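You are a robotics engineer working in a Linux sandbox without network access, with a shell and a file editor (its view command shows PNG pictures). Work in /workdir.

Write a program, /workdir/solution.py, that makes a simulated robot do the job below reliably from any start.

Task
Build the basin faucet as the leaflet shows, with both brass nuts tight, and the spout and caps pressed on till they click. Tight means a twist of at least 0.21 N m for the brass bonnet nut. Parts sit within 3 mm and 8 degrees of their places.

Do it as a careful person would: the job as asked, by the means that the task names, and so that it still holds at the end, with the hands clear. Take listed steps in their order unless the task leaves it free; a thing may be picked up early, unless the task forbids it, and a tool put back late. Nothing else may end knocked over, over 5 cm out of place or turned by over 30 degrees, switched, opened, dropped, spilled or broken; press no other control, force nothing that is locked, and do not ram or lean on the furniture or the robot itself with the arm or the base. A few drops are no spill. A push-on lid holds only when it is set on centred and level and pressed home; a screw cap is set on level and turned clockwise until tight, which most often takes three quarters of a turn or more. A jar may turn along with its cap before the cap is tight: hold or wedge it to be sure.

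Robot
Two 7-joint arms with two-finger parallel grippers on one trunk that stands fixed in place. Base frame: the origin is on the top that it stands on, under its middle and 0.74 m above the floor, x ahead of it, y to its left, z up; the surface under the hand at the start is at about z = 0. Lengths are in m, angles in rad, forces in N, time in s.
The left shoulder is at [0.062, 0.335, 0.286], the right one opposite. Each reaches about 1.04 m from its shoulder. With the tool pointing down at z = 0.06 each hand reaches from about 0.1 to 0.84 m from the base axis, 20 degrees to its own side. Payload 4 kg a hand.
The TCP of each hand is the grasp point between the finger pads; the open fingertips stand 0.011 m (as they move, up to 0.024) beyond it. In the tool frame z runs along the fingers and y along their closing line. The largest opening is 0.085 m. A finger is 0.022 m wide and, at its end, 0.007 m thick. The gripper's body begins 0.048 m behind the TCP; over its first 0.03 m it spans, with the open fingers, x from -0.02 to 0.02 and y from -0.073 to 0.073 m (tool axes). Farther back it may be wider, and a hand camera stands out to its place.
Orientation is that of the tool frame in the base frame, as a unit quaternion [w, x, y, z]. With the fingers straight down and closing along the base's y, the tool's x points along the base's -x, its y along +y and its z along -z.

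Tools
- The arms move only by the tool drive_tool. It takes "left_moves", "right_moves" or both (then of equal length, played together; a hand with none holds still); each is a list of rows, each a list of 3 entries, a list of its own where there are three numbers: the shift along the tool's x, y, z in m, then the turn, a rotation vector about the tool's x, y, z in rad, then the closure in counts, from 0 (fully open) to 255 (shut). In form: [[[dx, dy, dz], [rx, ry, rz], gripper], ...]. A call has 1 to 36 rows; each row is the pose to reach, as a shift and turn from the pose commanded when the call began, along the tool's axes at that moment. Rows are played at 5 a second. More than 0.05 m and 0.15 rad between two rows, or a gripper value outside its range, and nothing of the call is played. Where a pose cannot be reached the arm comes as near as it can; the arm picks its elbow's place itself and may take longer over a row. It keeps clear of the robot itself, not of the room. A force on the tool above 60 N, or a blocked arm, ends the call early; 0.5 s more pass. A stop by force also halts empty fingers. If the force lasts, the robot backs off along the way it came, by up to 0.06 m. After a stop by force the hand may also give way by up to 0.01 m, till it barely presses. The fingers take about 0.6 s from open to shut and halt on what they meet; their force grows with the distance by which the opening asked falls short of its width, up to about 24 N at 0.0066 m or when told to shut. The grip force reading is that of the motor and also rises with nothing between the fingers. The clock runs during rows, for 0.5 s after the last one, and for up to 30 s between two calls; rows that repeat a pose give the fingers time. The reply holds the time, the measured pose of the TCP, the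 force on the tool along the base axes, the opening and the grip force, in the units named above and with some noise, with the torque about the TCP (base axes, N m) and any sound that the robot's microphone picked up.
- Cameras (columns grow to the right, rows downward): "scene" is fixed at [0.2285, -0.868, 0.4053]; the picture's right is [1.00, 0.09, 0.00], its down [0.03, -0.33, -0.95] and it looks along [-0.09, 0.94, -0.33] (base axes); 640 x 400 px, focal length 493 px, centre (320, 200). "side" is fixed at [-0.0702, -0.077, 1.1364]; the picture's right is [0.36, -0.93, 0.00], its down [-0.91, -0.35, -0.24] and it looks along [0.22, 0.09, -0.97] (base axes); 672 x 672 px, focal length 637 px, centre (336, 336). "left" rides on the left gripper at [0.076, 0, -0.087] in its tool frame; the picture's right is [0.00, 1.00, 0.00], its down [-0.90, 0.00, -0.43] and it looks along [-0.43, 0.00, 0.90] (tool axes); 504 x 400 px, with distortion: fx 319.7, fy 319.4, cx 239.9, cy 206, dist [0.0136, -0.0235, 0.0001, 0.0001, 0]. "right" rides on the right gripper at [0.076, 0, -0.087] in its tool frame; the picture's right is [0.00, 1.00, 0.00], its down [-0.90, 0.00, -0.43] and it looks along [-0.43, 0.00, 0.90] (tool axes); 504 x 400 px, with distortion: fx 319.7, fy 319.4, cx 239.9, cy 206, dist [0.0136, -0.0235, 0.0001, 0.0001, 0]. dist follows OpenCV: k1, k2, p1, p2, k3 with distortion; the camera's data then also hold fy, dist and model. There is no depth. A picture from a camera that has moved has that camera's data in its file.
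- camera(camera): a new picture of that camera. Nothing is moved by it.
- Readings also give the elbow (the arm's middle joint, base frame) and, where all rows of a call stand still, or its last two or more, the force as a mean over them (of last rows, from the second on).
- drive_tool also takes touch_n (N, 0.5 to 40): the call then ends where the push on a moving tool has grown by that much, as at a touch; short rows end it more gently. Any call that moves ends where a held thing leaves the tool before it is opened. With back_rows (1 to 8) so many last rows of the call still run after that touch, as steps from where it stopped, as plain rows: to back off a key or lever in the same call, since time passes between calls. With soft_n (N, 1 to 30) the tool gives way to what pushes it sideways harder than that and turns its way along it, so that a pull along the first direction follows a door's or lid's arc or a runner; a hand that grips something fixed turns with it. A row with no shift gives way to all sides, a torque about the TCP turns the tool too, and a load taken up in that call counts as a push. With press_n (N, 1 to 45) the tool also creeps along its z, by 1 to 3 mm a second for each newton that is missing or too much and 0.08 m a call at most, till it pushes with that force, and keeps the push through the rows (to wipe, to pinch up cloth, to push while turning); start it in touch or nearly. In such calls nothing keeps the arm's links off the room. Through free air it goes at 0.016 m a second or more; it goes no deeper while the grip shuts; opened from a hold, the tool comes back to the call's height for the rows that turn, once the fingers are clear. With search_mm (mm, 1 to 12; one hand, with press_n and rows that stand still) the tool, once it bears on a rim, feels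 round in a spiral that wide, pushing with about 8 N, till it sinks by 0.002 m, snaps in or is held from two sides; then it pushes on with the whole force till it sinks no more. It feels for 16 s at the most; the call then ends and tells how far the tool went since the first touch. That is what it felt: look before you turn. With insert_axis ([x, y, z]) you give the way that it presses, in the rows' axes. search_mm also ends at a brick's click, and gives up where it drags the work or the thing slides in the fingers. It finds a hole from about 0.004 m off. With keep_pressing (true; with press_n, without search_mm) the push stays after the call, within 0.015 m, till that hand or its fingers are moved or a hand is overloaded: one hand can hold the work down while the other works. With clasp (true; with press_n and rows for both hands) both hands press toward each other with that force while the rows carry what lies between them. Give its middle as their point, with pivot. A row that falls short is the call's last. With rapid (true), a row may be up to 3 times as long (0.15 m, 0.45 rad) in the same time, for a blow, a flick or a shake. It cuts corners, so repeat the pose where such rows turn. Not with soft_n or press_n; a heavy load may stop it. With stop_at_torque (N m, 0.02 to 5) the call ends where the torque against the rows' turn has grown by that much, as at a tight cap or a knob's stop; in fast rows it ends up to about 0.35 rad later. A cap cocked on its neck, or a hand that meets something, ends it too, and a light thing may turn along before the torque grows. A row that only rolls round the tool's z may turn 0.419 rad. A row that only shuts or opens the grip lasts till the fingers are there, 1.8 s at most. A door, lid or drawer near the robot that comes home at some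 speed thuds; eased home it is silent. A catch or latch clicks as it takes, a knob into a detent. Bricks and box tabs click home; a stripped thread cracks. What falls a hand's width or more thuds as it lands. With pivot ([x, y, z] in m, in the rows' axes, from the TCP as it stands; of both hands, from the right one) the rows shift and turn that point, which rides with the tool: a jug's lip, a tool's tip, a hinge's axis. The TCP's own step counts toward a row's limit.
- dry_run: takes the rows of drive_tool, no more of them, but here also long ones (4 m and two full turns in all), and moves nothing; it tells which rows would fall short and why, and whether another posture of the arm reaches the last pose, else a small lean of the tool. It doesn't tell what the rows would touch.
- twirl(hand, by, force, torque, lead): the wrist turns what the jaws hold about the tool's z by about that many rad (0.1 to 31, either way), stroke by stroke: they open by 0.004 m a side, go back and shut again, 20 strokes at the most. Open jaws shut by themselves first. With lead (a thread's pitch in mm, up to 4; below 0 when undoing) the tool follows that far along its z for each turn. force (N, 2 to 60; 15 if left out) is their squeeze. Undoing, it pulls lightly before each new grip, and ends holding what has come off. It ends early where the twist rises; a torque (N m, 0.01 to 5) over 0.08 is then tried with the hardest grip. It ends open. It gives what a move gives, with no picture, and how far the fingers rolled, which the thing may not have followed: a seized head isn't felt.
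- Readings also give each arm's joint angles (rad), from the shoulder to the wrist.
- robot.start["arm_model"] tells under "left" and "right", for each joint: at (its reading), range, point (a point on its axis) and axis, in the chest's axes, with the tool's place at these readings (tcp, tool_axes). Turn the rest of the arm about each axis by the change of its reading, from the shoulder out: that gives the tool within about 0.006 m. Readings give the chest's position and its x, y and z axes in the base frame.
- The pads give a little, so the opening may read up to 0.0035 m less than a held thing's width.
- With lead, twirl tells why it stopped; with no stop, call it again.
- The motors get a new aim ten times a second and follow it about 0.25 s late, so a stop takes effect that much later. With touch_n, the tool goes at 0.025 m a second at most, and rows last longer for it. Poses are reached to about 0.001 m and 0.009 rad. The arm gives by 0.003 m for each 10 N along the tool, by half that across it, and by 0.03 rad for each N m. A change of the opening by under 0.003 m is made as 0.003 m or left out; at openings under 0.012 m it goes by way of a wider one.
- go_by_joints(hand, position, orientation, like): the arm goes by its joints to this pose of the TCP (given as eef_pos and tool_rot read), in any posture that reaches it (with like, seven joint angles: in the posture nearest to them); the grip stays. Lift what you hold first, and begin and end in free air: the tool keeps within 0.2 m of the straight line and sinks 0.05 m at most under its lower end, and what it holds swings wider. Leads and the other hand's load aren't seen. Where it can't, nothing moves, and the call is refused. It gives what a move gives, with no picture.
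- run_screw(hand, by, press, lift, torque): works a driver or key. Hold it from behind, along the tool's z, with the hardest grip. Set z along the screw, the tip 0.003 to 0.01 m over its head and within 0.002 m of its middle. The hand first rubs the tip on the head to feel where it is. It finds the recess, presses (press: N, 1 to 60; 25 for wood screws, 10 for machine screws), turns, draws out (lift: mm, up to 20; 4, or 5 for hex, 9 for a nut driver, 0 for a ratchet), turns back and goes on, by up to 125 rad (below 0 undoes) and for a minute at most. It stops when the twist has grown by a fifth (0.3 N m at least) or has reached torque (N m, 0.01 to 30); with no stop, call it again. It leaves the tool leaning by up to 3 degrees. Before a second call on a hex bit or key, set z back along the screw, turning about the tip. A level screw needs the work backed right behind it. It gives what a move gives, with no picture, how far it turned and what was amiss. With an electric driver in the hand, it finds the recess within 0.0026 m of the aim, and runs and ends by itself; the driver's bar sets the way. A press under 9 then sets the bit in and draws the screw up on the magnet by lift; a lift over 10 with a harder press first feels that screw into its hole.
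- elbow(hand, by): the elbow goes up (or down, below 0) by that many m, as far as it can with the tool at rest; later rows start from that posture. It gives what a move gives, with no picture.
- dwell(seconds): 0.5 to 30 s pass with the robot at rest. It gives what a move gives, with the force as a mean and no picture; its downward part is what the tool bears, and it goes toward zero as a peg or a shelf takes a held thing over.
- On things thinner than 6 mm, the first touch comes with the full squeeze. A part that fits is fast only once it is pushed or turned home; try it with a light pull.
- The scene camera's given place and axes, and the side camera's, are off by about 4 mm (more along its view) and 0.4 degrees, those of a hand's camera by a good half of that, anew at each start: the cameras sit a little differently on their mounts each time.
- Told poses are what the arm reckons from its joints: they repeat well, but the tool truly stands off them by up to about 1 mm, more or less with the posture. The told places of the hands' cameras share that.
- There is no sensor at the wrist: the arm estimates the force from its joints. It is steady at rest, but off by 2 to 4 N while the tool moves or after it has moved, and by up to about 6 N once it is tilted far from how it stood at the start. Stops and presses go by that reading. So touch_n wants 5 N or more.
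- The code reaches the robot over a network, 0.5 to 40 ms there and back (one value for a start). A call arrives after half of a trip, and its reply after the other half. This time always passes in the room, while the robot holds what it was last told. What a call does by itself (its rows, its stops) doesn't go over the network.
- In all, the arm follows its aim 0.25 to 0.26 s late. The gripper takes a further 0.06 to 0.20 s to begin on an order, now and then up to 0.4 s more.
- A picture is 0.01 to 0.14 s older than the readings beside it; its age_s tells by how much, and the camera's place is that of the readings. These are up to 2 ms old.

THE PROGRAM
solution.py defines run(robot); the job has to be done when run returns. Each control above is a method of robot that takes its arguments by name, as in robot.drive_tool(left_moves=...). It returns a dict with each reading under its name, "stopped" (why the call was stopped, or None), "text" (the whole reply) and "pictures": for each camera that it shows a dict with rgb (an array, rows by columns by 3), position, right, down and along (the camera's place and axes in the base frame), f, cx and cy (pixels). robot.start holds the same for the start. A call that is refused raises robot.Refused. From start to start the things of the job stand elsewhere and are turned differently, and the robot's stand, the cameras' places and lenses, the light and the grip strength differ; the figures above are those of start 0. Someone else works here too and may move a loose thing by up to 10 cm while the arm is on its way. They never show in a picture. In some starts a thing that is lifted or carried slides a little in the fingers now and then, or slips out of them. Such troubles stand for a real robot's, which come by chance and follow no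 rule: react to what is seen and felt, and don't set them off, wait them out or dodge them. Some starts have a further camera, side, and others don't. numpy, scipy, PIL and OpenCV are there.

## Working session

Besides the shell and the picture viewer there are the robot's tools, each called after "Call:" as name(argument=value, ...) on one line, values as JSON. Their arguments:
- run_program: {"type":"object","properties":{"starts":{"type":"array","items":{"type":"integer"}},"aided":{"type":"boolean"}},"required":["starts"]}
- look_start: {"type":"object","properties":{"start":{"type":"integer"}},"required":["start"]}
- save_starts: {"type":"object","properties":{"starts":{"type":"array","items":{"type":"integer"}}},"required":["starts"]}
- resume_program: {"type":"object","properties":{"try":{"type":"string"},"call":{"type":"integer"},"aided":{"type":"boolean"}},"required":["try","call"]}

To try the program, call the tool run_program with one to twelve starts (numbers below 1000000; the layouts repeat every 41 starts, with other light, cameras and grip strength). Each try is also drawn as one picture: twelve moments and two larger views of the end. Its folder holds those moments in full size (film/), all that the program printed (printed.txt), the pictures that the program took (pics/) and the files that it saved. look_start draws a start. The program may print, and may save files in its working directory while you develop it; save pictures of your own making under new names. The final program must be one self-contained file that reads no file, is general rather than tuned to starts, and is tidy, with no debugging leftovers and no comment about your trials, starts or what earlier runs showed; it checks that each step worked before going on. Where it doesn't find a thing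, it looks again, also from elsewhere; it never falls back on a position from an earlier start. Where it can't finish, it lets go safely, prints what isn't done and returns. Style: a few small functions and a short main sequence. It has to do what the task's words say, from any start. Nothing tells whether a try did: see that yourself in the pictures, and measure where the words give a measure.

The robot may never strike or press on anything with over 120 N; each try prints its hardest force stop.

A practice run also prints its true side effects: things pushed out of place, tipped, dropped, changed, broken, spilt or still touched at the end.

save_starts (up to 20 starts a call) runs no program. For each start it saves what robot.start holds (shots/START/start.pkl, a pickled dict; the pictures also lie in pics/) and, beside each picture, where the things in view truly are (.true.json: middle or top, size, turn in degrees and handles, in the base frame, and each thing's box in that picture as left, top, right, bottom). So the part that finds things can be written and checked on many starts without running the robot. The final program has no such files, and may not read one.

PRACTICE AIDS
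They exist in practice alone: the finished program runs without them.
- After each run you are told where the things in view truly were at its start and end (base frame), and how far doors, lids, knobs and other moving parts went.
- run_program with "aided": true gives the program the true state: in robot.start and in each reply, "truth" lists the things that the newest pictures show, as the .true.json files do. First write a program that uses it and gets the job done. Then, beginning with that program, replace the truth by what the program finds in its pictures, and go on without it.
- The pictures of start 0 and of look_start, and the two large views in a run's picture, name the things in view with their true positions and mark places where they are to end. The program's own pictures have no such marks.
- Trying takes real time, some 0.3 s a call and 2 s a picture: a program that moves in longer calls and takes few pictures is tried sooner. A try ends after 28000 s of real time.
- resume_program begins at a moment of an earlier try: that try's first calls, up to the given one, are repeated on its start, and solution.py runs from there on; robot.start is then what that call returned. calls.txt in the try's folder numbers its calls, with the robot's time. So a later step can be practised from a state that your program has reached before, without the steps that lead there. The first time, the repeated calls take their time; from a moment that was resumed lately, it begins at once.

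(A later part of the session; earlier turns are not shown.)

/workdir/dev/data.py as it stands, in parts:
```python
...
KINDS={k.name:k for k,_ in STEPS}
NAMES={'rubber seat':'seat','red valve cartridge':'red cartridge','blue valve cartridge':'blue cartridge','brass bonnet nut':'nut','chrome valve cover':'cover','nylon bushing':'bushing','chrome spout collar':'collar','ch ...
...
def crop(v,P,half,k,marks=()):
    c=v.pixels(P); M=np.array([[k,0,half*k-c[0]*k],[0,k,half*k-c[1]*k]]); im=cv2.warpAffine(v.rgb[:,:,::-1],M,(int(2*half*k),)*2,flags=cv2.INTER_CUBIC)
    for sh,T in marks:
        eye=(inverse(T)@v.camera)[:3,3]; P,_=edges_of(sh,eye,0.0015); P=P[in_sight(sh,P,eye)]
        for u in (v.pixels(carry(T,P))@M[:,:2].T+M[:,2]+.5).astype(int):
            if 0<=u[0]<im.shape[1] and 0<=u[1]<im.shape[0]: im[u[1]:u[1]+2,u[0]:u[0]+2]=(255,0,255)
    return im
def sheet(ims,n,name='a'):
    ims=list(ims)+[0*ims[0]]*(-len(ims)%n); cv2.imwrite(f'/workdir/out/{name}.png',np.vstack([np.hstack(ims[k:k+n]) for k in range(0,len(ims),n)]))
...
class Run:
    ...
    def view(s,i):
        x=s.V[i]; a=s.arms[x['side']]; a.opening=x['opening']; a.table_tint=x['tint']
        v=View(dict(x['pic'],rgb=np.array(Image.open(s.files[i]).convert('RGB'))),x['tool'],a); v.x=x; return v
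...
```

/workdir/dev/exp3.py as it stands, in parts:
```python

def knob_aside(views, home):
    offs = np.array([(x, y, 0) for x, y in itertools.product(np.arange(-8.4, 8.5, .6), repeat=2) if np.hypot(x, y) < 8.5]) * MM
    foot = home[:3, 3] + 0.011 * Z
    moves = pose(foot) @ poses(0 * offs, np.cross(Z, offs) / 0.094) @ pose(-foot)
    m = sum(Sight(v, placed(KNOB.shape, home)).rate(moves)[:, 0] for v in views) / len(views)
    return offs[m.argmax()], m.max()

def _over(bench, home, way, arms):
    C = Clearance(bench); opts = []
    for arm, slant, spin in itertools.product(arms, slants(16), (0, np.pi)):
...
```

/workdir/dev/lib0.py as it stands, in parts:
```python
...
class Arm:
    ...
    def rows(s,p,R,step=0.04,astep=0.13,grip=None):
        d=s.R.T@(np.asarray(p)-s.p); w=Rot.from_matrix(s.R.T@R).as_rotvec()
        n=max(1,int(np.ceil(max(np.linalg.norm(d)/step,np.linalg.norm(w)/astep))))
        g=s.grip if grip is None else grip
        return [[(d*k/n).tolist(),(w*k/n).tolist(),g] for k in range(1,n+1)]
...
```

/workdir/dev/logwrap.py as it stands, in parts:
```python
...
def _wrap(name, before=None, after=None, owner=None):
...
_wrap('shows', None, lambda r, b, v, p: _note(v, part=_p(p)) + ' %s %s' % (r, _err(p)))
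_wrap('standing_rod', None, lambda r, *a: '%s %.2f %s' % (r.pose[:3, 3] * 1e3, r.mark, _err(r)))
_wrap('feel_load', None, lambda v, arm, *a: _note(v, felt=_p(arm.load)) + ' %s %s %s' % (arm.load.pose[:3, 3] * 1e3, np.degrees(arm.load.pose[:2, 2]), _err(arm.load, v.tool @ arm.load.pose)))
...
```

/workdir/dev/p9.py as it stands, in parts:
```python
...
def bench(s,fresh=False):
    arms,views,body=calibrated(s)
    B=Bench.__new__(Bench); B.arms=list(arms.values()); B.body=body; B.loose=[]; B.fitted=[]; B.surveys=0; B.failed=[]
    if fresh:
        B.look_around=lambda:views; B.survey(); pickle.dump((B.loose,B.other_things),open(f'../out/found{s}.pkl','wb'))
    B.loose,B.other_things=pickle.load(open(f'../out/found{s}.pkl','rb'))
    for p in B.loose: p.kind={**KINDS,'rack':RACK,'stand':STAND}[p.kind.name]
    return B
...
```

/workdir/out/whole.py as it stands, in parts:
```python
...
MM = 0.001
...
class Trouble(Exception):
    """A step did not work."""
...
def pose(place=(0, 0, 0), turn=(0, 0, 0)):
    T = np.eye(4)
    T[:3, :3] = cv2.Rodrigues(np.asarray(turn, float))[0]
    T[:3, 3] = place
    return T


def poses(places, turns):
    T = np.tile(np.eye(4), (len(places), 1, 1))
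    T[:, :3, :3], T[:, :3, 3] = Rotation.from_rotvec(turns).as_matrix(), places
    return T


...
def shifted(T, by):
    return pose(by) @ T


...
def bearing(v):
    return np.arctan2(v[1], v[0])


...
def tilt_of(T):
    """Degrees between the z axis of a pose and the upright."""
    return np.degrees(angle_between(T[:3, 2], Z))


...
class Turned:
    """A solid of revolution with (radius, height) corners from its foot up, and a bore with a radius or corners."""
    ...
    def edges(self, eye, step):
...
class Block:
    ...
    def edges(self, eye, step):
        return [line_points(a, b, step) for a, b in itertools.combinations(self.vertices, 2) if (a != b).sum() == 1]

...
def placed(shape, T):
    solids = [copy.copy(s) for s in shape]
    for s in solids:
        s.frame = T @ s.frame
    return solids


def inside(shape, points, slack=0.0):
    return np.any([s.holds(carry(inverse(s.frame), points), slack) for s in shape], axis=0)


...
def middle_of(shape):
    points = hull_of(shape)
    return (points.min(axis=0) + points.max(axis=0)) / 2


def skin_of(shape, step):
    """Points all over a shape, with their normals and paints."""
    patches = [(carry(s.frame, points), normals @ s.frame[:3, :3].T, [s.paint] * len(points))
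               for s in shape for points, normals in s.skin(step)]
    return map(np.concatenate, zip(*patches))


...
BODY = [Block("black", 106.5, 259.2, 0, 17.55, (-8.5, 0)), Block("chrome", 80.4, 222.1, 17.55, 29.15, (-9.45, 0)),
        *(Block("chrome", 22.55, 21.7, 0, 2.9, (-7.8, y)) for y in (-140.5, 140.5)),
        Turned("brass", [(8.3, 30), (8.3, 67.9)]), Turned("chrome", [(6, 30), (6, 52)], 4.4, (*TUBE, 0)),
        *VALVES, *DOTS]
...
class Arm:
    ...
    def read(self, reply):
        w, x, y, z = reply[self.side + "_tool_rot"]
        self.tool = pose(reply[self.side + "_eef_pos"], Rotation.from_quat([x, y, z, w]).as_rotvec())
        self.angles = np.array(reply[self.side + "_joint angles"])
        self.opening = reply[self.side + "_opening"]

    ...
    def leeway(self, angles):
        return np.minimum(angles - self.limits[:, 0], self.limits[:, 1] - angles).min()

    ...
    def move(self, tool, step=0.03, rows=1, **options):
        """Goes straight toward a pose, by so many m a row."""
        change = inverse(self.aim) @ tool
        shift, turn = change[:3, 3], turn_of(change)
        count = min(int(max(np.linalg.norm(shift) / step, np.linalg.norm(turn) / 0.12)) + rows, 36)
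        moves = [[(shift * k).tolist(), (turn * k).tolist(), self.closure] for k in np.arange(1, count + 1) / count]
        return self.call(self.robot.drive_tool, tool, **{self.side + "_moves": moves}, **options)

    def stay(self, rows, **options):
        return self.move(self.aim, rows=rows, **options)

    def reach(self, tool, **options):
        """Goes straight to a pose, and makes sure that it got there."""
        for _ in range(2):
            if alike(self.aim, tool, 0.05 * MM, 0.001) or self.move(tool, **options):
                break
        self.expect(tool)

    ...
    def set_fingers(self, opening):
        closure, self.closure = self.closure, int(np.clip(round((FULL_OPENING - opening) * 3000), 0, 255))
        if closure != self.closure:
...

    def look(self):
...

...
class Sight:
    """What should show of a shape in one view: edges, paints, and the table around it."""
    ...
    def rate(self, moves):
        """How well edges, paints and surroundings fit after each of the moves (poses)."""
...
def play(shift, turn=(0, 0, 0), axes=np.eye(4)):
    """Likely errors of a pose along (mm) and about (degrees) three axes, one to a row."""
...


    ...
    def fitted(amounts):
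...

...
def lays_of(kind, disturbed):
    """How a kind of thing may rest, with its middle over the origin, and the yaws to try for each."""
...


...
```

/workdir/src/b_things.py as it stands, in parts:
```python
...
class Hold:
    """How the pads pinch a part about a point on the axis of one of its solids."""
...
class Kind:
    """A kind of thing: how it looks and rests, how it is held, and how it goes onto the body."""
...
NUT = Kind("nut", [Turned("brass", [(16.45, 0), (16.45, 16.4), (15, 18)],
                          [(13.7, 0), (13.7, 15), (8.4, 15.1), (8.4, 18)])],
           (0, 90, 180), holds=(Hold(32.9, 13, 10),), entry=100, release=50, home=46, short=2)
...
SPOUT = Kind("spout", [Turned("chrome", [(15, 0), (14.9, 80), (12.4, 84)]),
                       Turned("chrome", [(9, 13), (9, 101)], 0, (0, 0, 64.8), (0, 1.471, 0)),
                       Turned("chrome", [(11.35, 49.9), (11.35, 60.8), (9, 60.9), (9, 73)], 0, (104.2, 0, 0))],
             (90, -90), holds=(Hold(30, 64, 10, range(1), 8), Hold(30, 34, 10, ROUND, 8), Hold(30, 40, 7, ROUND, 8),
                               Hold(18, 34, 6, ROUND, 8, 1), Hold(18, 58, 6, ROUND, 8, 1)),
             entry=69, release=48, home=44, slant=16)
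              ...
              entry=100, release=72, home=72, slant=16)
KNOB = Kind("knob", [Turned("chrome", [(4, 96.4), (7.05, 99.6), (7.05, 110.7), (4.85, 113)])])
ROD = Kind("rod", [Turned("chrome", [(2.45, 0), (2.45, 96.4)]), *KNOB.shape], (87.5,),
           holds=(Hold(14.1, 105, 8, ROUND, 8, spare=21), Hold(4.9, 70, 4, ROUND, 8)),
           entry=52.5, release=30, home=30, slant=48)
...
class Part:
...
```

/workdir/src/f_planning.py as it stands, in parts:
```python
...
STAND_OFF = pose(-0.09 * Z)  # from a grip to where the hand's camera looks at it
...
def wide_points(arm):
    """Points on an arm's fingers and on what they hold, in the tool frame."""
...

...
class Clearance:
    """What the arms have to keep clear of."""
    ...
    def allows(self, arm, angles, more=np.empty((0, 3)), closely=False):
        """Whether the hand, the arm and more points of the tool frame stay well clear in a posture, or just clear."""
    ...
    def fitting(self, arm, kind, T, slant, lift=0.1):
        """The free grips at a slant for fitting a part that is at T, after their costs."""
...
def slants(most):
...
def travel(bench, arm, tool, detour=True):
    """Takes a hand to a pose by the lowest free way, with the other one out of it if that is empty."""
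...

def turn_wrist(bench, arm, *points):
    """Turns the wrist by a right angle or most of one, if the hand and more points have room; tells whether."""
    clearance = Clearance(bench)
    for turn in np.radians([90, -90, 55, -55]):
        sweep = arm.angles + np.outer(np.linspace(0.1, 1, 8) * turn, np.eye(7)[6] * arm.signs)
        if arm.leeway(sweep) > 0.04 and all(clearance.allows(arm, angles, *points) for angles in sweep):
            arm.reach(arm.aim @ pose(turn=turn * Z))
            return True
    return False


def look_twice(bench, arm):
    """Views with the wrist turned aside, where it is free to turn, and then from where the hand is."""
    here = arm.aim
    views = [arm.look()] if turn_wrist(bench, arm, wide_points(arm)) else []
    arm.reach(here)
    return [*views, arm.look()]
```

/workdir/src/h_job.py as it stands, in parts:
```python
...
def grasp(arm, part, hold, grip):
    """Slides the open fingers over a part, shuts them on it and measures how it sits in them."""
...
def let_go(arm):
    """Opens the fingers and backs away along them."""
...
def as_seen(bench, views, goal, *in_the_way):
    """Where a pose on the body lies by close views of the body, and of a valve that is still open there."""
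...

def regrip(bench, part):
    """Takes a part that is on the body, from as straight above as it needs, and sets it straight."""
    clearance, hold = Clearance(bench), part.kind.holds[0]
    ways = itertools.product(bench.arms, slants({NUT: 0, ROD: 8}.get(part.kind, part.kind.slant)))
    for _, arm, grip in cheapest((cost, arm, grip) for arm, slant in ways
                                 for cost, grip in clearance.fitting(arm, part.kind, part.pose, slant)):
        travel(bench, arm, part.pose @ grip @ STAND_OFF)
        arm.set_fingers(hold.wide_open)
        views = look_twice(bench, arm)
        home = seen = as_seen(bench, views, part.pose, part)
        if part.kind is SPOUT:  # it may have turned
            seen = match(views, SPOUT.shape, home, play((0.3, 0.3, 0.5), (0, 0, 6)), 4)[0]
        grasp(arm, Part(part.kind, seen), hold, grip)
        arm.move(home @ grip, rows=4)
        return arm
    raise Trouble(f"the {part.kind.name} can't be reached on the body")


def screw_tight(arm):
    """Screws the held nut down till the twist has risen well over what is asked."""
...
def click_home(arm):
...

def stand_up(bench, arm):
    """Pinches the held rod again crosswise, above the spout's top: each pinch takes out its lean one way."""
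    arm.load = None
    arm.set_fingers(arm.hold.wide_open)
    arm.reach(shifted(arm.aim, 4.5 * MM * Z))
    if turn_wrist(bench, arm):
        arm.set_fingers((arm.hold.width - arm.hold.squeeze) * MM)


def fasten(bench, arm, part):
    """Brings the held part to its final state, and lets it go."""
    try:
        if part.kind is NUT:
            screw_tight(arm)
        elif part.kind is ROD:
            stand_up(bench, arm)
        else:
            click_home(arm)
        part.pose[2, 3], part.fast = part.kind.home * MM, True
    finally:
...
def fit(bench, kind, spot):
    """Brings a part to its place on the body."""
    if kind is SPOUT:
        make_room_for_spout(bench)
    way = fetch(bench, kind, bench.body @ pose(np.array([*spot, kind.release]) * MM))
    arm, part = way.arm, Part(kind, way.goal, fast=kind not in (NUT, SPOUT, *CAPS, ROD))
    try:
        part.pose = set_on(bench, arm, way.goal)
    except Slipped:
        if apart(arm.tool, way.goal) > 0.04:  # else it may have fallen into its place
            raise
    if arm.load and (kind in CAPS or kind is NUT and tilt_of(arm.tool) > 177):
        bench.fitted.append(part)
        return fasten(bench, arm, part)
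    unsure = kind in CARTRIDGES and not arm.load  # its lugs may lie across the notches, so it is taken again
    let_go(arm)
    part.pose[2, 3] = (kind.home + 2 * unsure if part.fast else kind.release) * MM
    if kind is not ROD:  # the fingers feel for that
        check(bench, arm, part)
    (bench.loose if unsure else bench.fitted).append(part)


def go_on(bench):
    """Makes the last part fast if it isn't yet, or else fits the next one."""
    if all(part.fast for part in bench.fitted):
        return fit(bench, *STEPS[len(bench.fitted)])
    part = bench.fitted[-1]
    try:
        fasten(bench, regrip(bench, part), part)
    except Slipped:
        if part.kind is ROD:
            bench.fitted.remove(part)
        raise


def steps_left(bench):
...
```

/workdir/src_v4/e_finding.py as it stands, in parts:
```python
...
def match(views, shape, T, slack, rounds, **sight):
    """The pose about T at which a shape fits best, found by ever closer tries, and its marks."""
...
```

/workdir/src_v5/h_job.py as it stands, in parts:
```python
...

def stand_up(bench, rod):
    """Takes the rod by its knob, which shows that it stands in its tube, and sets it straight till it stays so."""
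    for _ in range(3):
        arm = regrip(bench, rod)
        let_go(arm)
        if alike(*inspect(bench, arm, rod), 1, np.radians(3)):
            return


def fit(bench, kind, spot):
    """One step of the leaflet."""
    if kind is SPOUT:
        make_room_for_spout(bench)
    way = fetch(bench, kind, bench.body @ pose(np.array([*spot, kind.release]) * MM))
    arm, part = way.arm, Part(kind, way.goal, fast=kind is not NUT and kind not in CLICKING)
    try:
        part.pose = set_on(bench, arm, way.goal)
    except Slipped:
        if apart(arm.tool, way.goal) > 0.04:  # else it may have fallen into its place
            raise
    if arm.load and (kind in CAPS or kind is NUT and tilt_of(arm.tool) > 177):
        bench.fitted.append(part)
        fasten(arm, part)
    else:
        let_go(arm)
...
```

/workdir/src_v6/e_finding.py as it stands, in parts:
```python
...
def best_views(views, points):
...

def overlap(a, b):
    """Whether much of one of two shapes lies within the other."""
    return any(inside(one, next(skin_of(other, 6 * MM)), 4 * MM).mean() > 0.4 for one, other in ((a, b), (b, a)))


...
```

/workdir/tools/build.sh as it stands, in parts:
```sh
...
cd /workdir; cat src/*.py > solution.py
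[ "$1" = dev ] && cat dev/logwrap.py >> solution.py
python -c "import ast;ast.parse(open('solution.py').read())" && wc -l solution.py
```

```bash
cd /workdir; for s in $(seq 148 159); do echo -n "$s: "; grep RESULT runs/027_start$s/log.txt | awk '{printf "%s:%s ", $4, $0}' | python3 -c "
import sys,re
t=sys.stdin.read()
print(' '.join('%s%s(%s)'%(a[0],b,c) for a,b,c in re.findall(r'RESULT (\w+) mid \[.*?\] tilt (\d+) knob \[.*?\] 0.(\d+)',t)))"; done; grep -h "TROUBLE\|PLATE FAILED\|STOP" runs/027_start*/log.txt | cut -c1-200 | head -20
```

```text
148: f87(16) A87(22) B87(25) D87(17) D87(19) B87(16) D87(19) B87(13) B87(26) A87(17) C87(22) A87(25) A87(19) A87(09) D87(24) D87(15)
149: f4(31) A1(24) k4(40) A4(30) A4(43) A4(28) A3(27) A3(35) A3(30) D3(37) A1(30) k4(33) C0(31) k4(25) C3(34) C0(43)
150: f4(46) C0(43) k4(33) D4(36) C3(30) C3(44) A3(27) A4(35) C0(39) k4(40) A0(36) k4(33) D4(42) C0(28) k4(32) D3(35)
151: f4(40) C3(38) D0(37) k4(36) B0(26) k4(33) D1(43) k4(41) D3(46) A2(25) A3(41) C0(27) k4(36) D3(30) A0(42) k4(39)
152: f3(36) D3(38) A3(40) A0(53) k4(43) C4(46) D3(45) A3(44) D1(43) k4(45) A4(38) A4(39) B4(46) C4(49) B0(41) k4(46)
153: f4(37) C3(29) B3(26) C2(45) B1(26) k4(43) C0(31) k4(37) D3(28) B3(31) D3(37) D2(47) D2(46) C2(40) D3(46) D3(47)
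154: f3(35) B0(31) k4(41) C3(42) A4(35) A4(32) B0(35) k4(36) A4(34) A4(27) D0(34) k4(46) A3(44) A0(43) k4(34) D1(46)
155: f4(33) A4(27) B4(30) A0(36) k4(31) A0(26) k4(33) C4(36) C4(33) C2(29) B2(43) A2(33) B3(35) A3(37) D4(25) B4(32)
156: f3(31) C3(40) B3(41) B3(42) B4(40) C0(39) k4(28) A4(32) B3(32) C2(35) A1(36) k4(31) D2(30) D3(38) B0(35) k4(35)
157: f2(32) B4(35) D0(40) k4(33) A0(37) k4(38) B4(39) A2(34) k4(43) A4(40) C3(32) C0(45) k4(36) C0(40) k4(38) C0(43)
158: f4(34) D1(36) k4(25) C3(28) A4(35) D0(36) k4(31) C0(31) k4(39) A3(32) D0(33) k4(35) B0(30) k4(35) B5(36) C3(42)
159: f3(39) D4(35) B4(38) C4(40) D3(34) B4(37) C4(41) A4(36) A0(34) k4(35) D3(37) A3(31) A0(43) k4(28) C4(40) A4(36)
 270  500.1    . drive r 14 [-0.  0.  0.]  -> [343.5 -89.6 219.6] F [-1.6 -0.1  1.4] o 4.4  STOP: stopped in row 10 (right hand): the held thing left the tool; the commanded pose is now the measured o
 270  500.1    TROUBLE in line_up the fingers don't hold the rod
 270  500.1   TROUBLE in set_on the fingers don't hold the rod
 110  228.2 . drive l 12 [-5.94  0.18 44.61] {'touch_n': 6} -> [ 305.3 -177.2   91. ] F [1.2 1.7 1.4] o 8.0  STOP: stopped in row 12 (left hand): the force on the tool changed by as much as was asked;
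 107  222.8  TROUBLE in set_down the left arm has no free way
 107  222.8 PLATE FAILED collar the left arm has no free way
 144  285.8 . drive r 12 [ 6.45  0.01 44.54] {'touch_n': 6} -> [206.4 -51.2  57.9] F [-1.5  0.9  2.6] o 20.8  STOP: stopped in row 12 (right hand): the force on the tool changed by as much as was aske
 131  248.6  . drive l 5 [  0.   0. -40.]  -> [263.  483.5  62.8] F [-2.6  0.2  1.9] o 28.1  STOP: stopped in row 5 (left hand): the held thing left the tool; the commanded pose is now the measured on
 131  248.6  TROUBLE in take the fingers don't hold the nut
 131  248.6 PLATE FAILED nut the fingers don't hold the nut
 278  499.8    . drive r 8 [-0.82  0.03 23.99] {'touch_n': 6} -> [343.4  60.1 173.6] F [0.4 0.8 2.2] o 14.0  STOP: stopped in row 3 (right hand): the force on the tool changed by as much as was asked;
 105  214.3    TROUBLE in feel_load the fingers don't hold the nut
 105  214.3   TROUBLE in grasp the fingers don't hold the nut
 105  214.3  TROUBLE in take the fingers don't hold the nut
 105  214.3 PLATE FAILED nut the fingers don't hold the nut
 153  291.4 . drive l 12 [-1.12  0.14 44.99] {'touch_n': 6} -> [343.1 125.9  91.3] F [2.2 1.8 1.6] o 7.9  STOP: stopped in row 12 (left hand): the force on the tool changed by as much as was asked; th
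 480  791.1 . drive l 2 [-0.  0.  0.]  -> [344.   59.8 156.6] F [1.3 0.2 0.1] o 13.7  STOP: stopped in row 2 (left hand): the held thing left the tool; the commanded pose is now the measured one
 292  547.3    . drive l 8 [-0.68  0.02 23.99] {'touch_n': 6} -> [343.1 260.4 174.4] F [1.1 1.9 0.6] o 13.6  STOP: stopped in row 3 (left hand): the force on the tool changed by as much as was asked; 
 299  553.8    . drive l 9 [-0.68  0.02 23.99] {'touch_n': 6} -> [343.3 261.1 174.7] F [ 0.6  1.3 -0.3] o 13.6  STOP: stopped in row 3 (left hand): the force on the tool changed by as much as was aske
 306  560.5    . drive l 9 [-0.68  0.02 23.99] {'touch_n': 6} -> [345.5 259.  174.6] F [0.1 2.  0.7] o 13.6  STOP: stopped in row 3 (left hand): the force on the tool changed by as much as was asked; 
```

```bash
cd /workdir; cat > dev/r3.py <<'E'
import re,numpy as np,collections,sys
run=sys.argv[1]; rows=collections.defaultdict(list)
import glob
for f in sorted(glob.glob(f'/workdir/runs/{run}_start*/log.txt')):
    r=[(a,np.array(c.split(),float),int(b)) for a,b,c in re.findall(r'RESULT (\w+) mid \[.*?\] tilt (\d+) knob \[(.*?)\]',open(f).read())]
    for (a0,k0,t0),(a,k,t) in zip(r,r[1:]):
        if a!='knock' and t0<10:
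            u=k0/np.linalg.norm(k0); rows[a].append((np.linalg.norm(k0),k@u,k@[-u[1],u[0]]))
for a,v in sorted(rows.items()):
    v=np.array(v); n=np.hypot(v[:,1],v[:,2]); print(a,len(v),'upright',(n<2.6).sum(),'le5',(n<5.3).sum())
    print('  ',' '.join('%.0f>%.0f,%.0f'%tuple(x) for x in v))
E
python dev/r3.py 027; grep -A14 -m3 RESULT runs/027_start159/log.txt | cut -c1-150 | tail -32
```

```text
A 42 upright 13 le5 23
   6>-1,2 6>5,3 6>4,-4 6>6,-1 6>4,-3 5>1,4 5>1,-5 4>0,-2 5>6,1 6>6,4 7>-0,1 5>0,-4 4>-1,5 5>0,0 4>-5,2 5>0,0 5>1,5 6>3,4 5>3,-5 5>5,1 6>6,0 6>6,-2 6>5,3 6>3,4 6>0,0 8>8,-0 7>-1,-0 7>-1,0 4>-0,-4 5>1,-5 8>5,-5 3>0,3 6>0,0 6>-2,0 6>6,2 5>7,1 7>0,-5 7>7,-1 7>0,1 5>4,-5 6>-0,-0 7>7,-0
B 23 upright 7 le5 13
   6>-1,-0 6>6,-1 6>-1,0 4>5,1 3>-2,-2 4>1,-5 6>-1,0 6>0,0 8>6,5 3>-2,4 4>-1,5 7>6,-2 5>2,6 6>1,-5 5>1,7 7>1,5 5>0,0 4>0,-7 7>4,4 7>-1,-0 7>7,2 7>5,4 4>1,7
C 33 upright 12 le5 22
   6>-1,0 7>2,5 5>-1,0 5>-1,-0 7>3,-5 6>2,5 7>-1,-0 8>-1,0 6>4,-2 5>0,0 6>1,-6 6>2,5 6>2,4 5>-2,-2 6>-0,1 3>3,1 6>3,4 7>5,-5 7>-1,7 7>-3,1 5>5,1 7>-0,1 5>1,3 6>3,3 4>-0,1 6>-0,1 6>-0,0 7>2,-5 7>-1,-0 7>-1,6 6>6,2 7>4,5 7>4,-6
D 29 upright 9 le5 23
   5>2,-4 8>7,2 8>8,0 7>5,2 5>-1,0 6>-2,0 6>4,1 6>5,-2 5>4,-1 6>5,-1 5>-2,1 6>4,2 5>4,-1 4>2,-3 4>3,-1 4>4,0 4>5,1 6>-0,1 6>-2,0 5>6,-3 8>3,3 4>5,-2 7>-1,0 6>-2,-0 7>-0,0 5>-1,-0 6>5,4 7>1,-4 7>5,2
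 317  574.0 . drive r 14 [0. 0. 0.]  -> [344.2   9.6 245.6] F [ 1.6 -1.5  0.7] o 34.3 
 319  575.1 as_seen= v63 v64 [ 0.03  0.35 -0.24] 0.06 cpu 0.1
 319  575.1 RESULT D mid [ 1.8 -3. ] tilt 4 knob [ 4.2 -5.4] 0.35
 320  578.0 . go_by r    -> [344.2   9.8 245.3] F [ 0.6  0.7 -0.5] o 34.3 miss 0.4 dq 0.01
 321  579.1 . drive r 3 [ 0.  0. 70.]  -> [344.1   9.3 175.5] F [-0.4 -1.2  0. ] o 34.3 
 322  580.4 . drive r 4 [ 0.  0. 20.] {'touch_n': 8} -> [344.2   9.2 155.3] F [ 0.9 -0.1  1.1] o 34.3 
 323  581.8 . drive r 1 [0. 0. 0.]  -> [344.1   9.5 155.5] F [ 0.9 -1.5  2.2] o 14.1 
 324  582.5 . drive r 2 [0. 0. 0.]  -> [344.1   9.5 155.5] F [ 0.9 -1.5  2.1] o 14.1  STOP: stopped in row 2 (right hand): the held thing left the too
 325  583.7 . drive r 1 [ 0. -0.  0.]  -> [344.1   9.5 155.4] F [ 0.8 -1.4  2.1] o 16.5 
 326  584.7 . drive r 2 [ 0. -0.  0.]  -> [344.1   9.5 155.5] F [ 0.9 -1.4  2.1] o 16.5 
 327  586.4 . drive r 6 [ 0. -0.  0.]  -> [344.1   9.5 155.4] F [ 0.8 -1.5  2.2] o 16.5 
 328  587.5 . drive r 1 [ 0. -0.  0.]  -> [344.1   9.5 155.4] F [ 1.  -1.4  2.2] o 34.3 
 329  588.5 . drive r 2 [ 0. -0.  0.]  -> [344.1   9.5 155.4] F [ 0.9 -1.4  2.2] o 34.3 
 330  589.8 . drive r 4 [  0.28   0.29 -90.13]  -> [343.8   8.9 245.7] F [ 1.5 -0.5 -0.6] o 34.3 
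 331  593.2 . drive r 14 [-0.  0.  0.]  -> [344.2   9.9 245.8] F [ 0.4 -1.6  0.7] o 34.3 
 334  597.6 . drive r 14 [0. 0. 0.]  -> [344.    9.6 245. ] F [ 0.4 -0.4 -0.5] o 34.3 
 336  598.6 as_seen= v65 v66 [-0.05 -0.54 -0.32] 0.08 cpu 0.2
 336  598.6 RESULT B mid [ 2.8 -1. ] tilt 4 knob [ 6.  -1.2] 0.38
 337  601.9 . go_by r    -> [344.4   9.  245.6] F [ 0.3 -1.   0.8] o 34.3 miss 0.2 dq 0.06
 338  603.0 . drive r 3 [ 0.  0. 70.]  -> [343.9   8.8 175.3] F [ 0.4 -1.   0.4] o 34.3 
 339  604.3 . drive r 4 [ 0.  0. 20.] {'touch_n': 8} -> [344.4   8.6 155. ] F [ 0.5 -0.8  1.8] o 34.3 
 340  605.3 . drive r 1 [0. 0. 0.]  -> [344.4   8.6 155.1] F [ 0.4 -0.8  1.8] o 27.3 
 341  606.2 . drive r 2 [0. 0. 0.]  -> [344.4   8.6 155.1] F [ 0.4 -0.8  1.8] o 27.3 
 342  607.5 . drive r 1 [0. 0. 0.]  -> [344.4   8.6 155.1] F [ 0.4 -0.8  1.8] o 24.4 
 343  608.4 . drive r 2 [0. 0. 0.]  -> [344.4   8.6 155.1] F [ 0.4 -0.7  1.8] o 24.4 
 344  609.6 . drive r 1 [0. 0. 0.]  -> [344.4   8.6 155.1] F [ 0.4 -0.8  1.8] o 20.5 
 345  610.6 . drive r 2 [0. 0. 0.]  -> [344.4   8.6 155.1] F [ 0.4 -0.8  1.8] o 20.5 
 346  611.5 . drive r 1 [0. 0. 0.]  -> [344.4   8.6 155.1] F [ 0.4 -0.8  1.8] o 16.5 
 347  612.5 . drive r 2 [0. 0. 0.]  -> [344.4   8.6 155.1] F [ 0.4 -0.8  1.8] o 16.5 
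 348  614.2 . drive r 6 [0. 0. 0.]  -> [344.4   8.6 155.1] F [ 0.4 -0.8  1.7] o 16.5 
 349  615.3 . drive r 1 [0. 0. 0.]  -> [344.4   8.6 155. ] F [ 0.4 -0.8  1.7] o 34.3 
 350  616.2 . drive r 2 [0. 0. 0.]  -> [344.4   8.6 155.1] F [ 0.4 -0.8  1.7] o 34.3 
```

```bash
cd /workdir; python - <<'E'
import sys; sys.path.insert(0,'tools'); from sub import sub
sub('src/b_things.py','''KNOB = Kind("knob", [Turned("chrome", [(4, 96.4), (7.05, 99.6), (7.05, 110.7), (4.85, 113)])])''',
'''KNOB = Kind("knob", [Turned("chrome", [(4, 96.4), (7.05, 99.6), (7.05, 110.7), (4.85, 113)])],
            holds=(Hold(14.1, 109.5, 8, range(0, 360, 180), spare=21),))  # above the spout's top''')
sub('src/h_job.py','''    clearance, hold = Clearance(bench), part.kind.holds[0]
    ways = itertools.product(bench.arms, slants({NUT: 0, ROD: 8}.get(part.kind, part.kind.slant)))
    for _, arm, grip in cheapest((cost, arm, grip) for arm, slant in ways
                                 for cost, grip in clearance.fitting(arm, part.kind, part.pose, slant)):
        travel(bench, arm, part.pose @ grip @ STAND_OFF)
        arm.set_fingers(hold.wide_open)
        views = look_twice(bench, arm)
        home = seen = as_seen(bench, views, part.pose, part)
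        if part.kind is SPOUT:  # it may have turned
            seen = match(views, SPOUT.shape, home, play((0.3, 0.3, 0.5), (0, 0, 6)), 4)[0]
        grasp(arm, Part(part.kind, seen), hold, grip)
        arm.move(home @ grip, rows=4)
        return arm
    raise Trouble(f"the {part.kind.name} can't be reached on the body")
''','''    arm, grip = go_over(bench, part)
    views = look_twice(bench, arm)
    home = seen = as_seen(bench, views, part.pose, part)
    if part.kind is SPOUT:  # it may have turned
        seen = match(views, SPOUT.shape, home, play((0.3, 0.3, 0.5), (0, 0, 6)), 4)[0]
    grasp(arm, Part(part.kind, seen), part.kind.holds[0], grip)
    arm.move(home @ grip, rows=4)
    return arm
''')
sub('src/h_job.py','''def regrip(bench, part):
    """Takes a part that is on the body, from as straight above as it needs, and sets it straight."""
''','''def go_over(bench, part):
    """Takes an open hand over a part on the body, as straight above as it needs; gives the arm and its grip."""
    clearance, ways = Clearance(bench), itertools.product(bench.arms, slants(part.kind.slant * (part.kind is not NUT)))
    for _, arm, grip in cheapest((cost, arm, grip) for arm, slant in ways
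                                 for cost, grip in clearance.fitting(arm, part.kind, part.pose, slant)):
        travel(bench, arm, part.pose @ grip @ STAND_OFF)
        arm.set_fingers(part.kind.holds[0].wide_open)
        return arm, grip
    raise Trouble(f"the {part.kind.name} can't be reached on the body")


def regrip(bench, part):
    """Takes a part that is on the body, and sets it straight."""
''')
sub('src/h_job.py','''def stand_up(bench, arm):
    """Pinches the held rod again crosswise, above the spout's top: each pinch takes out its lean one way."""
    arm.load = None
    arm.set_fingers(arm.hold.wide_open)
    arm.reach(shifted(arm.aim, 4.5 * MM * Z))
    if turn_wrist(bench, arm):
        arm.set_fingers((arm.hold.width - arm.hold.squeeze) * MM)


def fasten(bench, arm, part):
    """Brings the held part to its final state, and lets it go."""
    try:
        if part.kind is NUT:
            screw_tight(arm)
        elif part.kind is ROD:
            stand_up(bench, arm)
        else:
            click_home(arm)
''','''def stand_up(bench, rod):
    """Pinches the rod's knob against its lean and lets it come to rest, till it is felt and seen to be upright."""
    arm, _ = go_over(bench, Part(KNOB, rod.pose))
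    for pinches in range(9):
        views = look_twice(bench, arm)
        home = as_seen(bench, views, rod.pose, rod)
        aside = knob_aside(views, home)
        if pinches and np.linalg.norm(aside) < (3.5 if pinches < 4 else 5.5) * MM:
            break
        knob = Part(KNOB, pose(home[:3, 3] - aside / 5, (bearing(aside) + np.pi / 2) * Z))
        arm, grip = go_over(bench, knob)
        grasp(arm, knob, KNOB.holds[0], grip)
        arm.load = None
        arm.set_fingers(16.5 * MM)
        arm.stay(6)
        let_go(arm)
    rod.fast = True


def fasten(arm, part):
    """Screws the held part tight or presses it home, and lets it go."""
    try:
        (screw_tight if part.kind is NUT else click_home)(arm)
''')
sub('src/h_job.py','return fasten(bench, arm, part)','return fasten(arm, part)')
sub('src/h_job.py','''    try:
        fasten(bench, regrip(bench, part), part)
    except Slipped:
        if part.kind is ROD:
            bench.fitted.remove(part)
        raise
''','''    if part.kind is not ROD:
        return fasten(regrip(bench, part), part)
    try:
        stand_up(bench, part)
    except Slipped:
        bench.fitted.remove(part)
        raise
''')
sub('src/e_finding.py','''def overlap(a, b):''','''def knob_aside(views, home):
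    """How far the knob of the rod in the tube stands off the upright, by its edges."""
    shifts = np.mgrid[-8.4:8.5:0.6, -8.4:8.5:0.6, :1].reshape(3, -1).T * MM
    shifts = shifts[np.linalg.norm(shifts, axis=1) < 8.5 * MM]
    fit = sum(Sight(view, placed(KNOB.shape, home)).rate(poses(shifts, 0 * shifts))[:, 0] for view in views)
    return shifts[fit.argmax()]


def overlap(a, b):''')
sub('src/f_planning.py','''def turn_wrist(bench, arm, *points):
    """Turns the wrist by a right angle or most of one, if the hand and more points have room; tells whether."""
    clearance = Clearance(bench)
    for turn in np.radians([90, -90, 55, -55]):
        sweep = arm.angles + np.outer(np.linspace(0.1, 1, 8) * turn, np.eye(7)[6] * arm.signs)
        if arm.leeway(sweep) > 0.04 and all(clearance.allows(arm, angles, *points) for angles in sweep):
            arm.reach(arm.aim @ pose(turn=turn * Z))
            return True
    return False


def look_twice(bench, arm):
    """Views with the wrist turned aside, where it is free to turn, and then from where the hand is."""
    here = arm.aim
    views = [arm.look()] if turn_wrist(bench, arm, wide_points(arm)) else []
    arm.reach(here)
    return [*views, arm.look()]
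''','''def look_twice(bench, arm):
    """Views with the wrist turned aside, where it is free to turn, and then from where the hand is."""
    clearance, points, here = Clearance(bench), wide_points(arm), arm.aim
    for turn in np.radians([90, -90, 55, -55]):
        sweep = arm.angles + np.outer(np.linspace(0.1, 1, 8) * turn, np.eye(7)[6] * arm.signs)
        if arm.leeway(sweep) > 0.04 and all(clearance.allows(arm, angles, points) for angles in sweep):
            arm.reach(here @ pose(turn=turn * Z))
            aside = arm.look()
            arm.reach(here)
            return [aside, arm.look()]
    return [arm.look()]
''')
sub('dev/logwrap.py',"_wrap('standing_rod'","_wrap('knob_aside', None, lambda r, *a: '%s true %s' % (r * 1e3, [(t['centre'], t['tilt']) for t in _ST['truth'] or [] if 'lift rod' in t['name']]))\n_wrap('standing_rod'")
E
cd dev; cat > p1.py <<'E'
from data import *
ims=[]
for s in (149,151,153,156,158,159):
    R=Run(f'027_start{s}')
    idx=[i for i,x in enumerate(R.V) if not x['stack']][:8]
    sv=[i for i,x in enumerate(R.V) if x['stack'][:1]==['survey']][-14:]
    P=R.body[:3,3]+.03*Z
    vs=best_views([R.view(i) for i in sv],P[None])
    ims+=[crop(v,P,100,1.6) for v in vs[:2]]+[crop(R.view(i),P,200,.8) for i in idx[:2]]
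sheet(ims,4)
E
timeout 300 python p1.py
```

```text
(no output)
```

View /workdir/out/a.png

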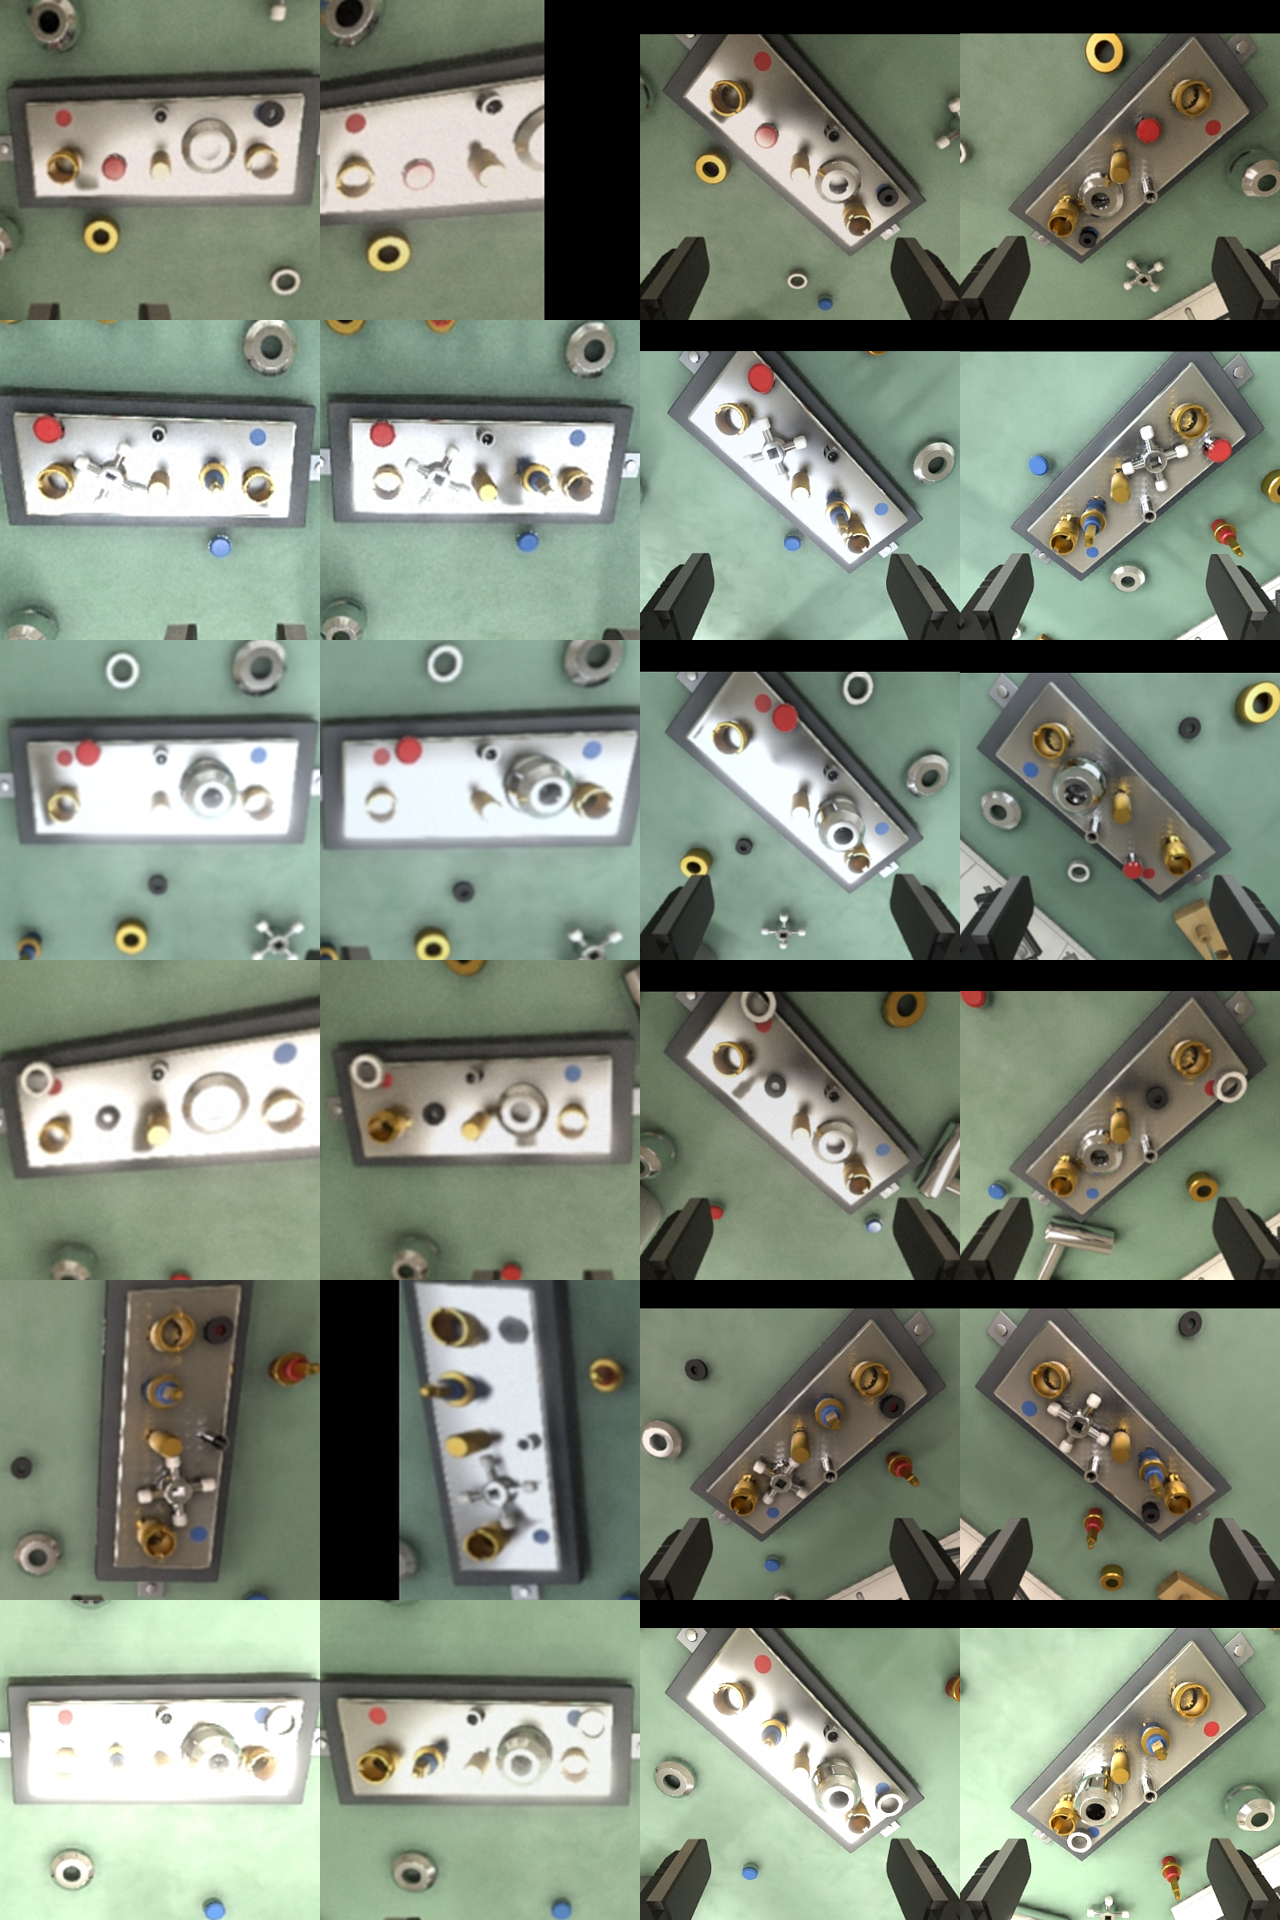

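```bash
cd /workdir; for s in $(seq 148 159); do echo "== $s $(grep ' PLATE ' runs/027_start$s/log.txt | awk '{print $4,$5}' | tr '\n' ' ')"; awk '/survey=/{n++} n==2 && /^      /' runs/027_start$s/log.txt | python3 -c "
import sys,re
for l in sys.stdin:
    m=re.match(r'\s+(.*?) \[(.*?)\] (\S+) true-est \[(.*?)\]',l)
    if m and max(abs(float(x)) for x in m[4].split())>6 and m[1]!='spout': print('    phantom',m[1],m[2],m[3])
"; done; cd dev; cat > p2.py <<'E'
from data import *
PLATE=29.15*MM
def on_plate(views,kind,body,fixed):
    grid=np.mgrid[-40:41:2,-37:38:2,:1].reshape(3,-1).T*MM@body[:3,:3].T
    found=[]
    for (lay,yaws),y in itertools.product(lays_of(kind,True),(-74,0,74)):
        for yaw in yaws:
            T=body@pose(np.array([-9.45,y,29.15])*MM,yaw*Z)@lay
            m=sum(Sight(v,placed(kind.shape,T)).rate(poses(grid,0*grid)) for v in views)/len(views)
            fit=m[:,0]*m[:,1]
            skin=next(skin_of(placed(kind.shape,T),4*MM))
            for k in np.argsort(-fit)[:60]:
                if not inside(fixed,skin+grid[k],-2*MM).any():
                    found.append((fit[k],shifted(T,grid[k]),m[k])); break
    return sorted(found,key=lambda f:-f[0])
for s in sys.argv[1:]:
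    R=Run(f'027_start{s}')
    idx=[i for i,x in enumerate(R.V) if not x['stack']][:8]
    vs=[R.view(i) for i in idx if R.V[i]['side']==R.V[idx[0]]['side']][:4]
    ts=[t for t in R.V[idx[0]]['truth'] if .025<t['foot_top_z'][0]<.032 and t['name'] in NAMES]
    for t in ts:
        kind=KINDS[NAMES[t['name']]]; t0=time.time()
        f=on_plate(vs,kind,R.body,placed(BODY,R.body))
        e=[np.linalg.norm((middle_of(placed(kind.shape,T))-t['centre'])[:2])*1e3 for _,T,_ in f]
        wrong=next((x for x,d in zip(f,e) if d>12),None)
        print(s,kind.name,'best %.2f err %.1f tilt %.0f'%(f[0][0],e[0],tilt_of(f[0][1])),f[0][2][:2].round(2),'next',['%.2f/%.0f'%(x[0],tilt_of(x[1])) for x in f[1:3]],'wrong %.2f'%wrong[0],'%.0fs'%(time.time()-t0),flush=True)
E
(timeout 500 python p2.py 148 149 150 151 152 153 > ../out/p2a.txt &) ; timeout 500 python p2.py 154 155 156 157 158 159 > ../out/p2b.txt; sleep 5; cat ../out/p2[ab].txt
```

```text
== 148 seat (-10.990057203860026, blue cap bushing (-34.6680931247189, 
    phantom seat  568.41 -372.54    9.49 0.29
    phantom bushing 560.57 132.13  13.   0.32
== 149 collar (-11.853457585532151, red cap seat (-36.18462721027734, 
    phantom seat 259.61 325.08   9.49 0.31
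    phantom bushing 520.77  -2.22   0.   0.17
    phantom collar 59.42  3.13 22.   0.25
    phantom red cap 182.    42.16  13.   0.47
== 150 collar (6.200988970098344, blue cap bushing (-38.091441196075316, 
    phantom bushing  743.75 -184.51   13.   0.35
    phantom collar 272.69 121.71   0.   0.21
    phantom blue cap -63.17 -21.98  10.45 0.12
== 151 blue cartridge handle (-4.994101215529348, red cap 
== 152 FAILED collar blue cap bushing (-41.7867251741489, 
    phantom bushing 423.26 171.95  13.   0.53
== 153 cover (-12.38227790330983, FAILED nut red cap 
    phantom seat 105.93 362.91   0.   0.21
    phantom cover 56.91 -5.59 42.   0.29
    phantom red cap 216.4   60.56  13.   0.46
== 154 FAILED nut collar (-13.028440009672222, blue cartridge 
    phantom collar 72.6  13.26 22.   0.23
== 155 blue cartridge bushing (-12.065351432304178, red cap 
    phantom bushing 558.09 -78.46  13.   0.24
== 156 collar (-9.028786145254674, seat (-7.799386503879346, bushing (-44.42771724804283, 
    phantom seat 386.46  85.68   9.49 0.43
    phantom bushing 559.74 109.3    0.   0.18
    phantom collar  96.33 691.99   0.   0.50
== 157 collar (2.5300790732502705, FAILED seat bushing (-33.885762035587746, 
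    phantom bushing 513.32 252.07  13.   0.30
    phantom collar 58.48  9.81 22.   0.24
== 158 handle (-13.361826438399628, blue cartridge seat (-35.35607230622014, 
    phantom seat  206.27 -166.31    9.49 0.27
== 159 cover (-7.925559829819675, blue cartridge bushing (-31.45513330079551, 
    phantom cover  422.37 -240.85    0.   0.30
    phantom bushing  313.41 -135.35   13.   0.18
148 seat best 0.24 err 0.8 tilt 0 [0.44 0.54] next ['0.23/0', '0.08/90'] wrong 0.08 12s
148 bushing best 0.47 err 0.9 tilt 0 [0.57 0.82] next ['0.10/0', '0.10/0'] wrong 0.10 17s
148 blue cap best 0.41 err 1.2 tilt 0 [0.46 0.91] next ['0.37/0', '0.36/180'] wrong 0.36 17s
149 seat best 0.36 err 1.4 tilt 0 [0.41 0.87] next ['0.14/90', '0.14/90'] wrong 0.08 11s
149 collar best 0.44 err 0.6 tilt 0 [0.47 0.94] next ['0.35/180', '0.24/180'] wrong 0.16 33s
149 red cap best 0.35 err 0.8 tilt 0 [0.44 0.8 ] next ['0.32/0', '0.27/180'] wrong 0.27 19s
150 bushing best 0.44 err 0.6 tilt 0 [0.54 0.82] next ['0.11/0', '0.08/0'] wrong 0.11 21s
150 collar best 0.37 err 0.9 tilt 0 [0.41 0.91] next ['0.29/180', '0.24/180'] wrong 0.18 38s
150 blue cap best 0.42 err 0.5 tilt 0 [0.47 0.88] next ['0.31/180', '0.28/0'] wrong 0.31 21s
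151 handle best 0.11 err 0.8 tilt 0 [0.12 0.9 ] next ['0.09/0', '0.08/180'] wrong 0.03 34s
151 blue cartridge best 0.17 err 1.1 tilt 0 [0.28 0.61] next ['0.03/103', '0.03/103'] wrong 0.03 49s
151 red cap best 0.35 err 0.8 tilt 0 [0.43 0.81] next ['0.12/180', '0.11/180'] wrong 0.12 21s
152 bushing best 0.51 err 0.6 tilt 0 [0.58 0.88] next ['0.09/90', '0.08/90'] wrong 0.09 22s
152 blue cap best 0.37 err 0.8 tilt 0 [0.44 0.84] next ['0.37/0', '0.35/180'] wrong 0.35 25s
153 cover best 0.33 err 1.7 tilt 0 [0.34 0.97] next ['0.32/0', '0.19/180'] wrong 0.17 55s
153 red cap best 0.32 err 0.8 tilt 0 [0.39 0.81] next ['0.14/180', '0.12/180'] wrong 0.14 17s
154 blue cartridge best 0.23 err 1.1 tilt 0 [0.3  0.77] next ['0.04/103', '0.03/103'] wrong 0.04 38s
154 collar best 0.38 err 1.1 tilt 0 [0.4  0.95] next ['0.36/0', '0.35/180'] wrong 0.19 27s
155 blue cartridge best 0.22 err 0.3 tilt 0 [0.36 0.62] next ['0.19/0', '0.03/103'] wrong 0.03 44s
155 bushing best 0.44 err 1.1 tilt 0 [0.53 0.84] next ['0.39/0', '0.10/90'] wrong 0.10 18s
155 red cap best 0.36 err 42.3 tilt 180 [0.5  0.71] next ['0.35/180', '0.32/0'] wrong 0.36 19s
156 seat best 0.43 err 0.4 tilt 0 [0.55 0.78] next ['0.25/0', '0.10/90'] wrong 0.06 16s
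156 bushing best 0.43 err 0.6 tilt 0 [0.54 0.8 ] next ['0.11/0', '0.09/0'] wrong 0.11 21s
156 collar best 0.38 err 1.2 tilt 0 [0.4  0.95] next ['0.37/0', '0.37/180'] wrong 0.15 40s
157 bushing best 0.42 err 1.2 tilt 0 [0.51 0.82] next ['0.11/90', '0.11/90'] wrong 0.11 21s
157 collar best 0.42 err 1.1 tilt 0 [0.46 0.93] next ['0.33/180', '0.32/0'] wrong 0.16 38s
158 seat best 0.57 err 1.0 tilt 0 [0.57 1.  ] next ['0.16/90', '0.16/90'] wrong 0.08 12s
158 blue cartridge best 0.20 err 1.6 tilt 0 [0.32 0.62] next ['0.12/0', '0.04/103'] wrong 0.04 50s
158 handle best 0.13 err 1.1 tilt 0 [0.15 0.85] next ['0.09/180', '0.06/0'] wrong 0.05 39s
159 blue cartridge best 0.19 err 0.8 tilt 0 [0.28 0.68] next ['0.17/0', '0.03/103'] wrong 0.03 45s
159 cover best 0.32 err 0.7 tilt 0 [0.33 0.96] next ['0.25/0', '0.21/180'] wrong 0.14 64s
```

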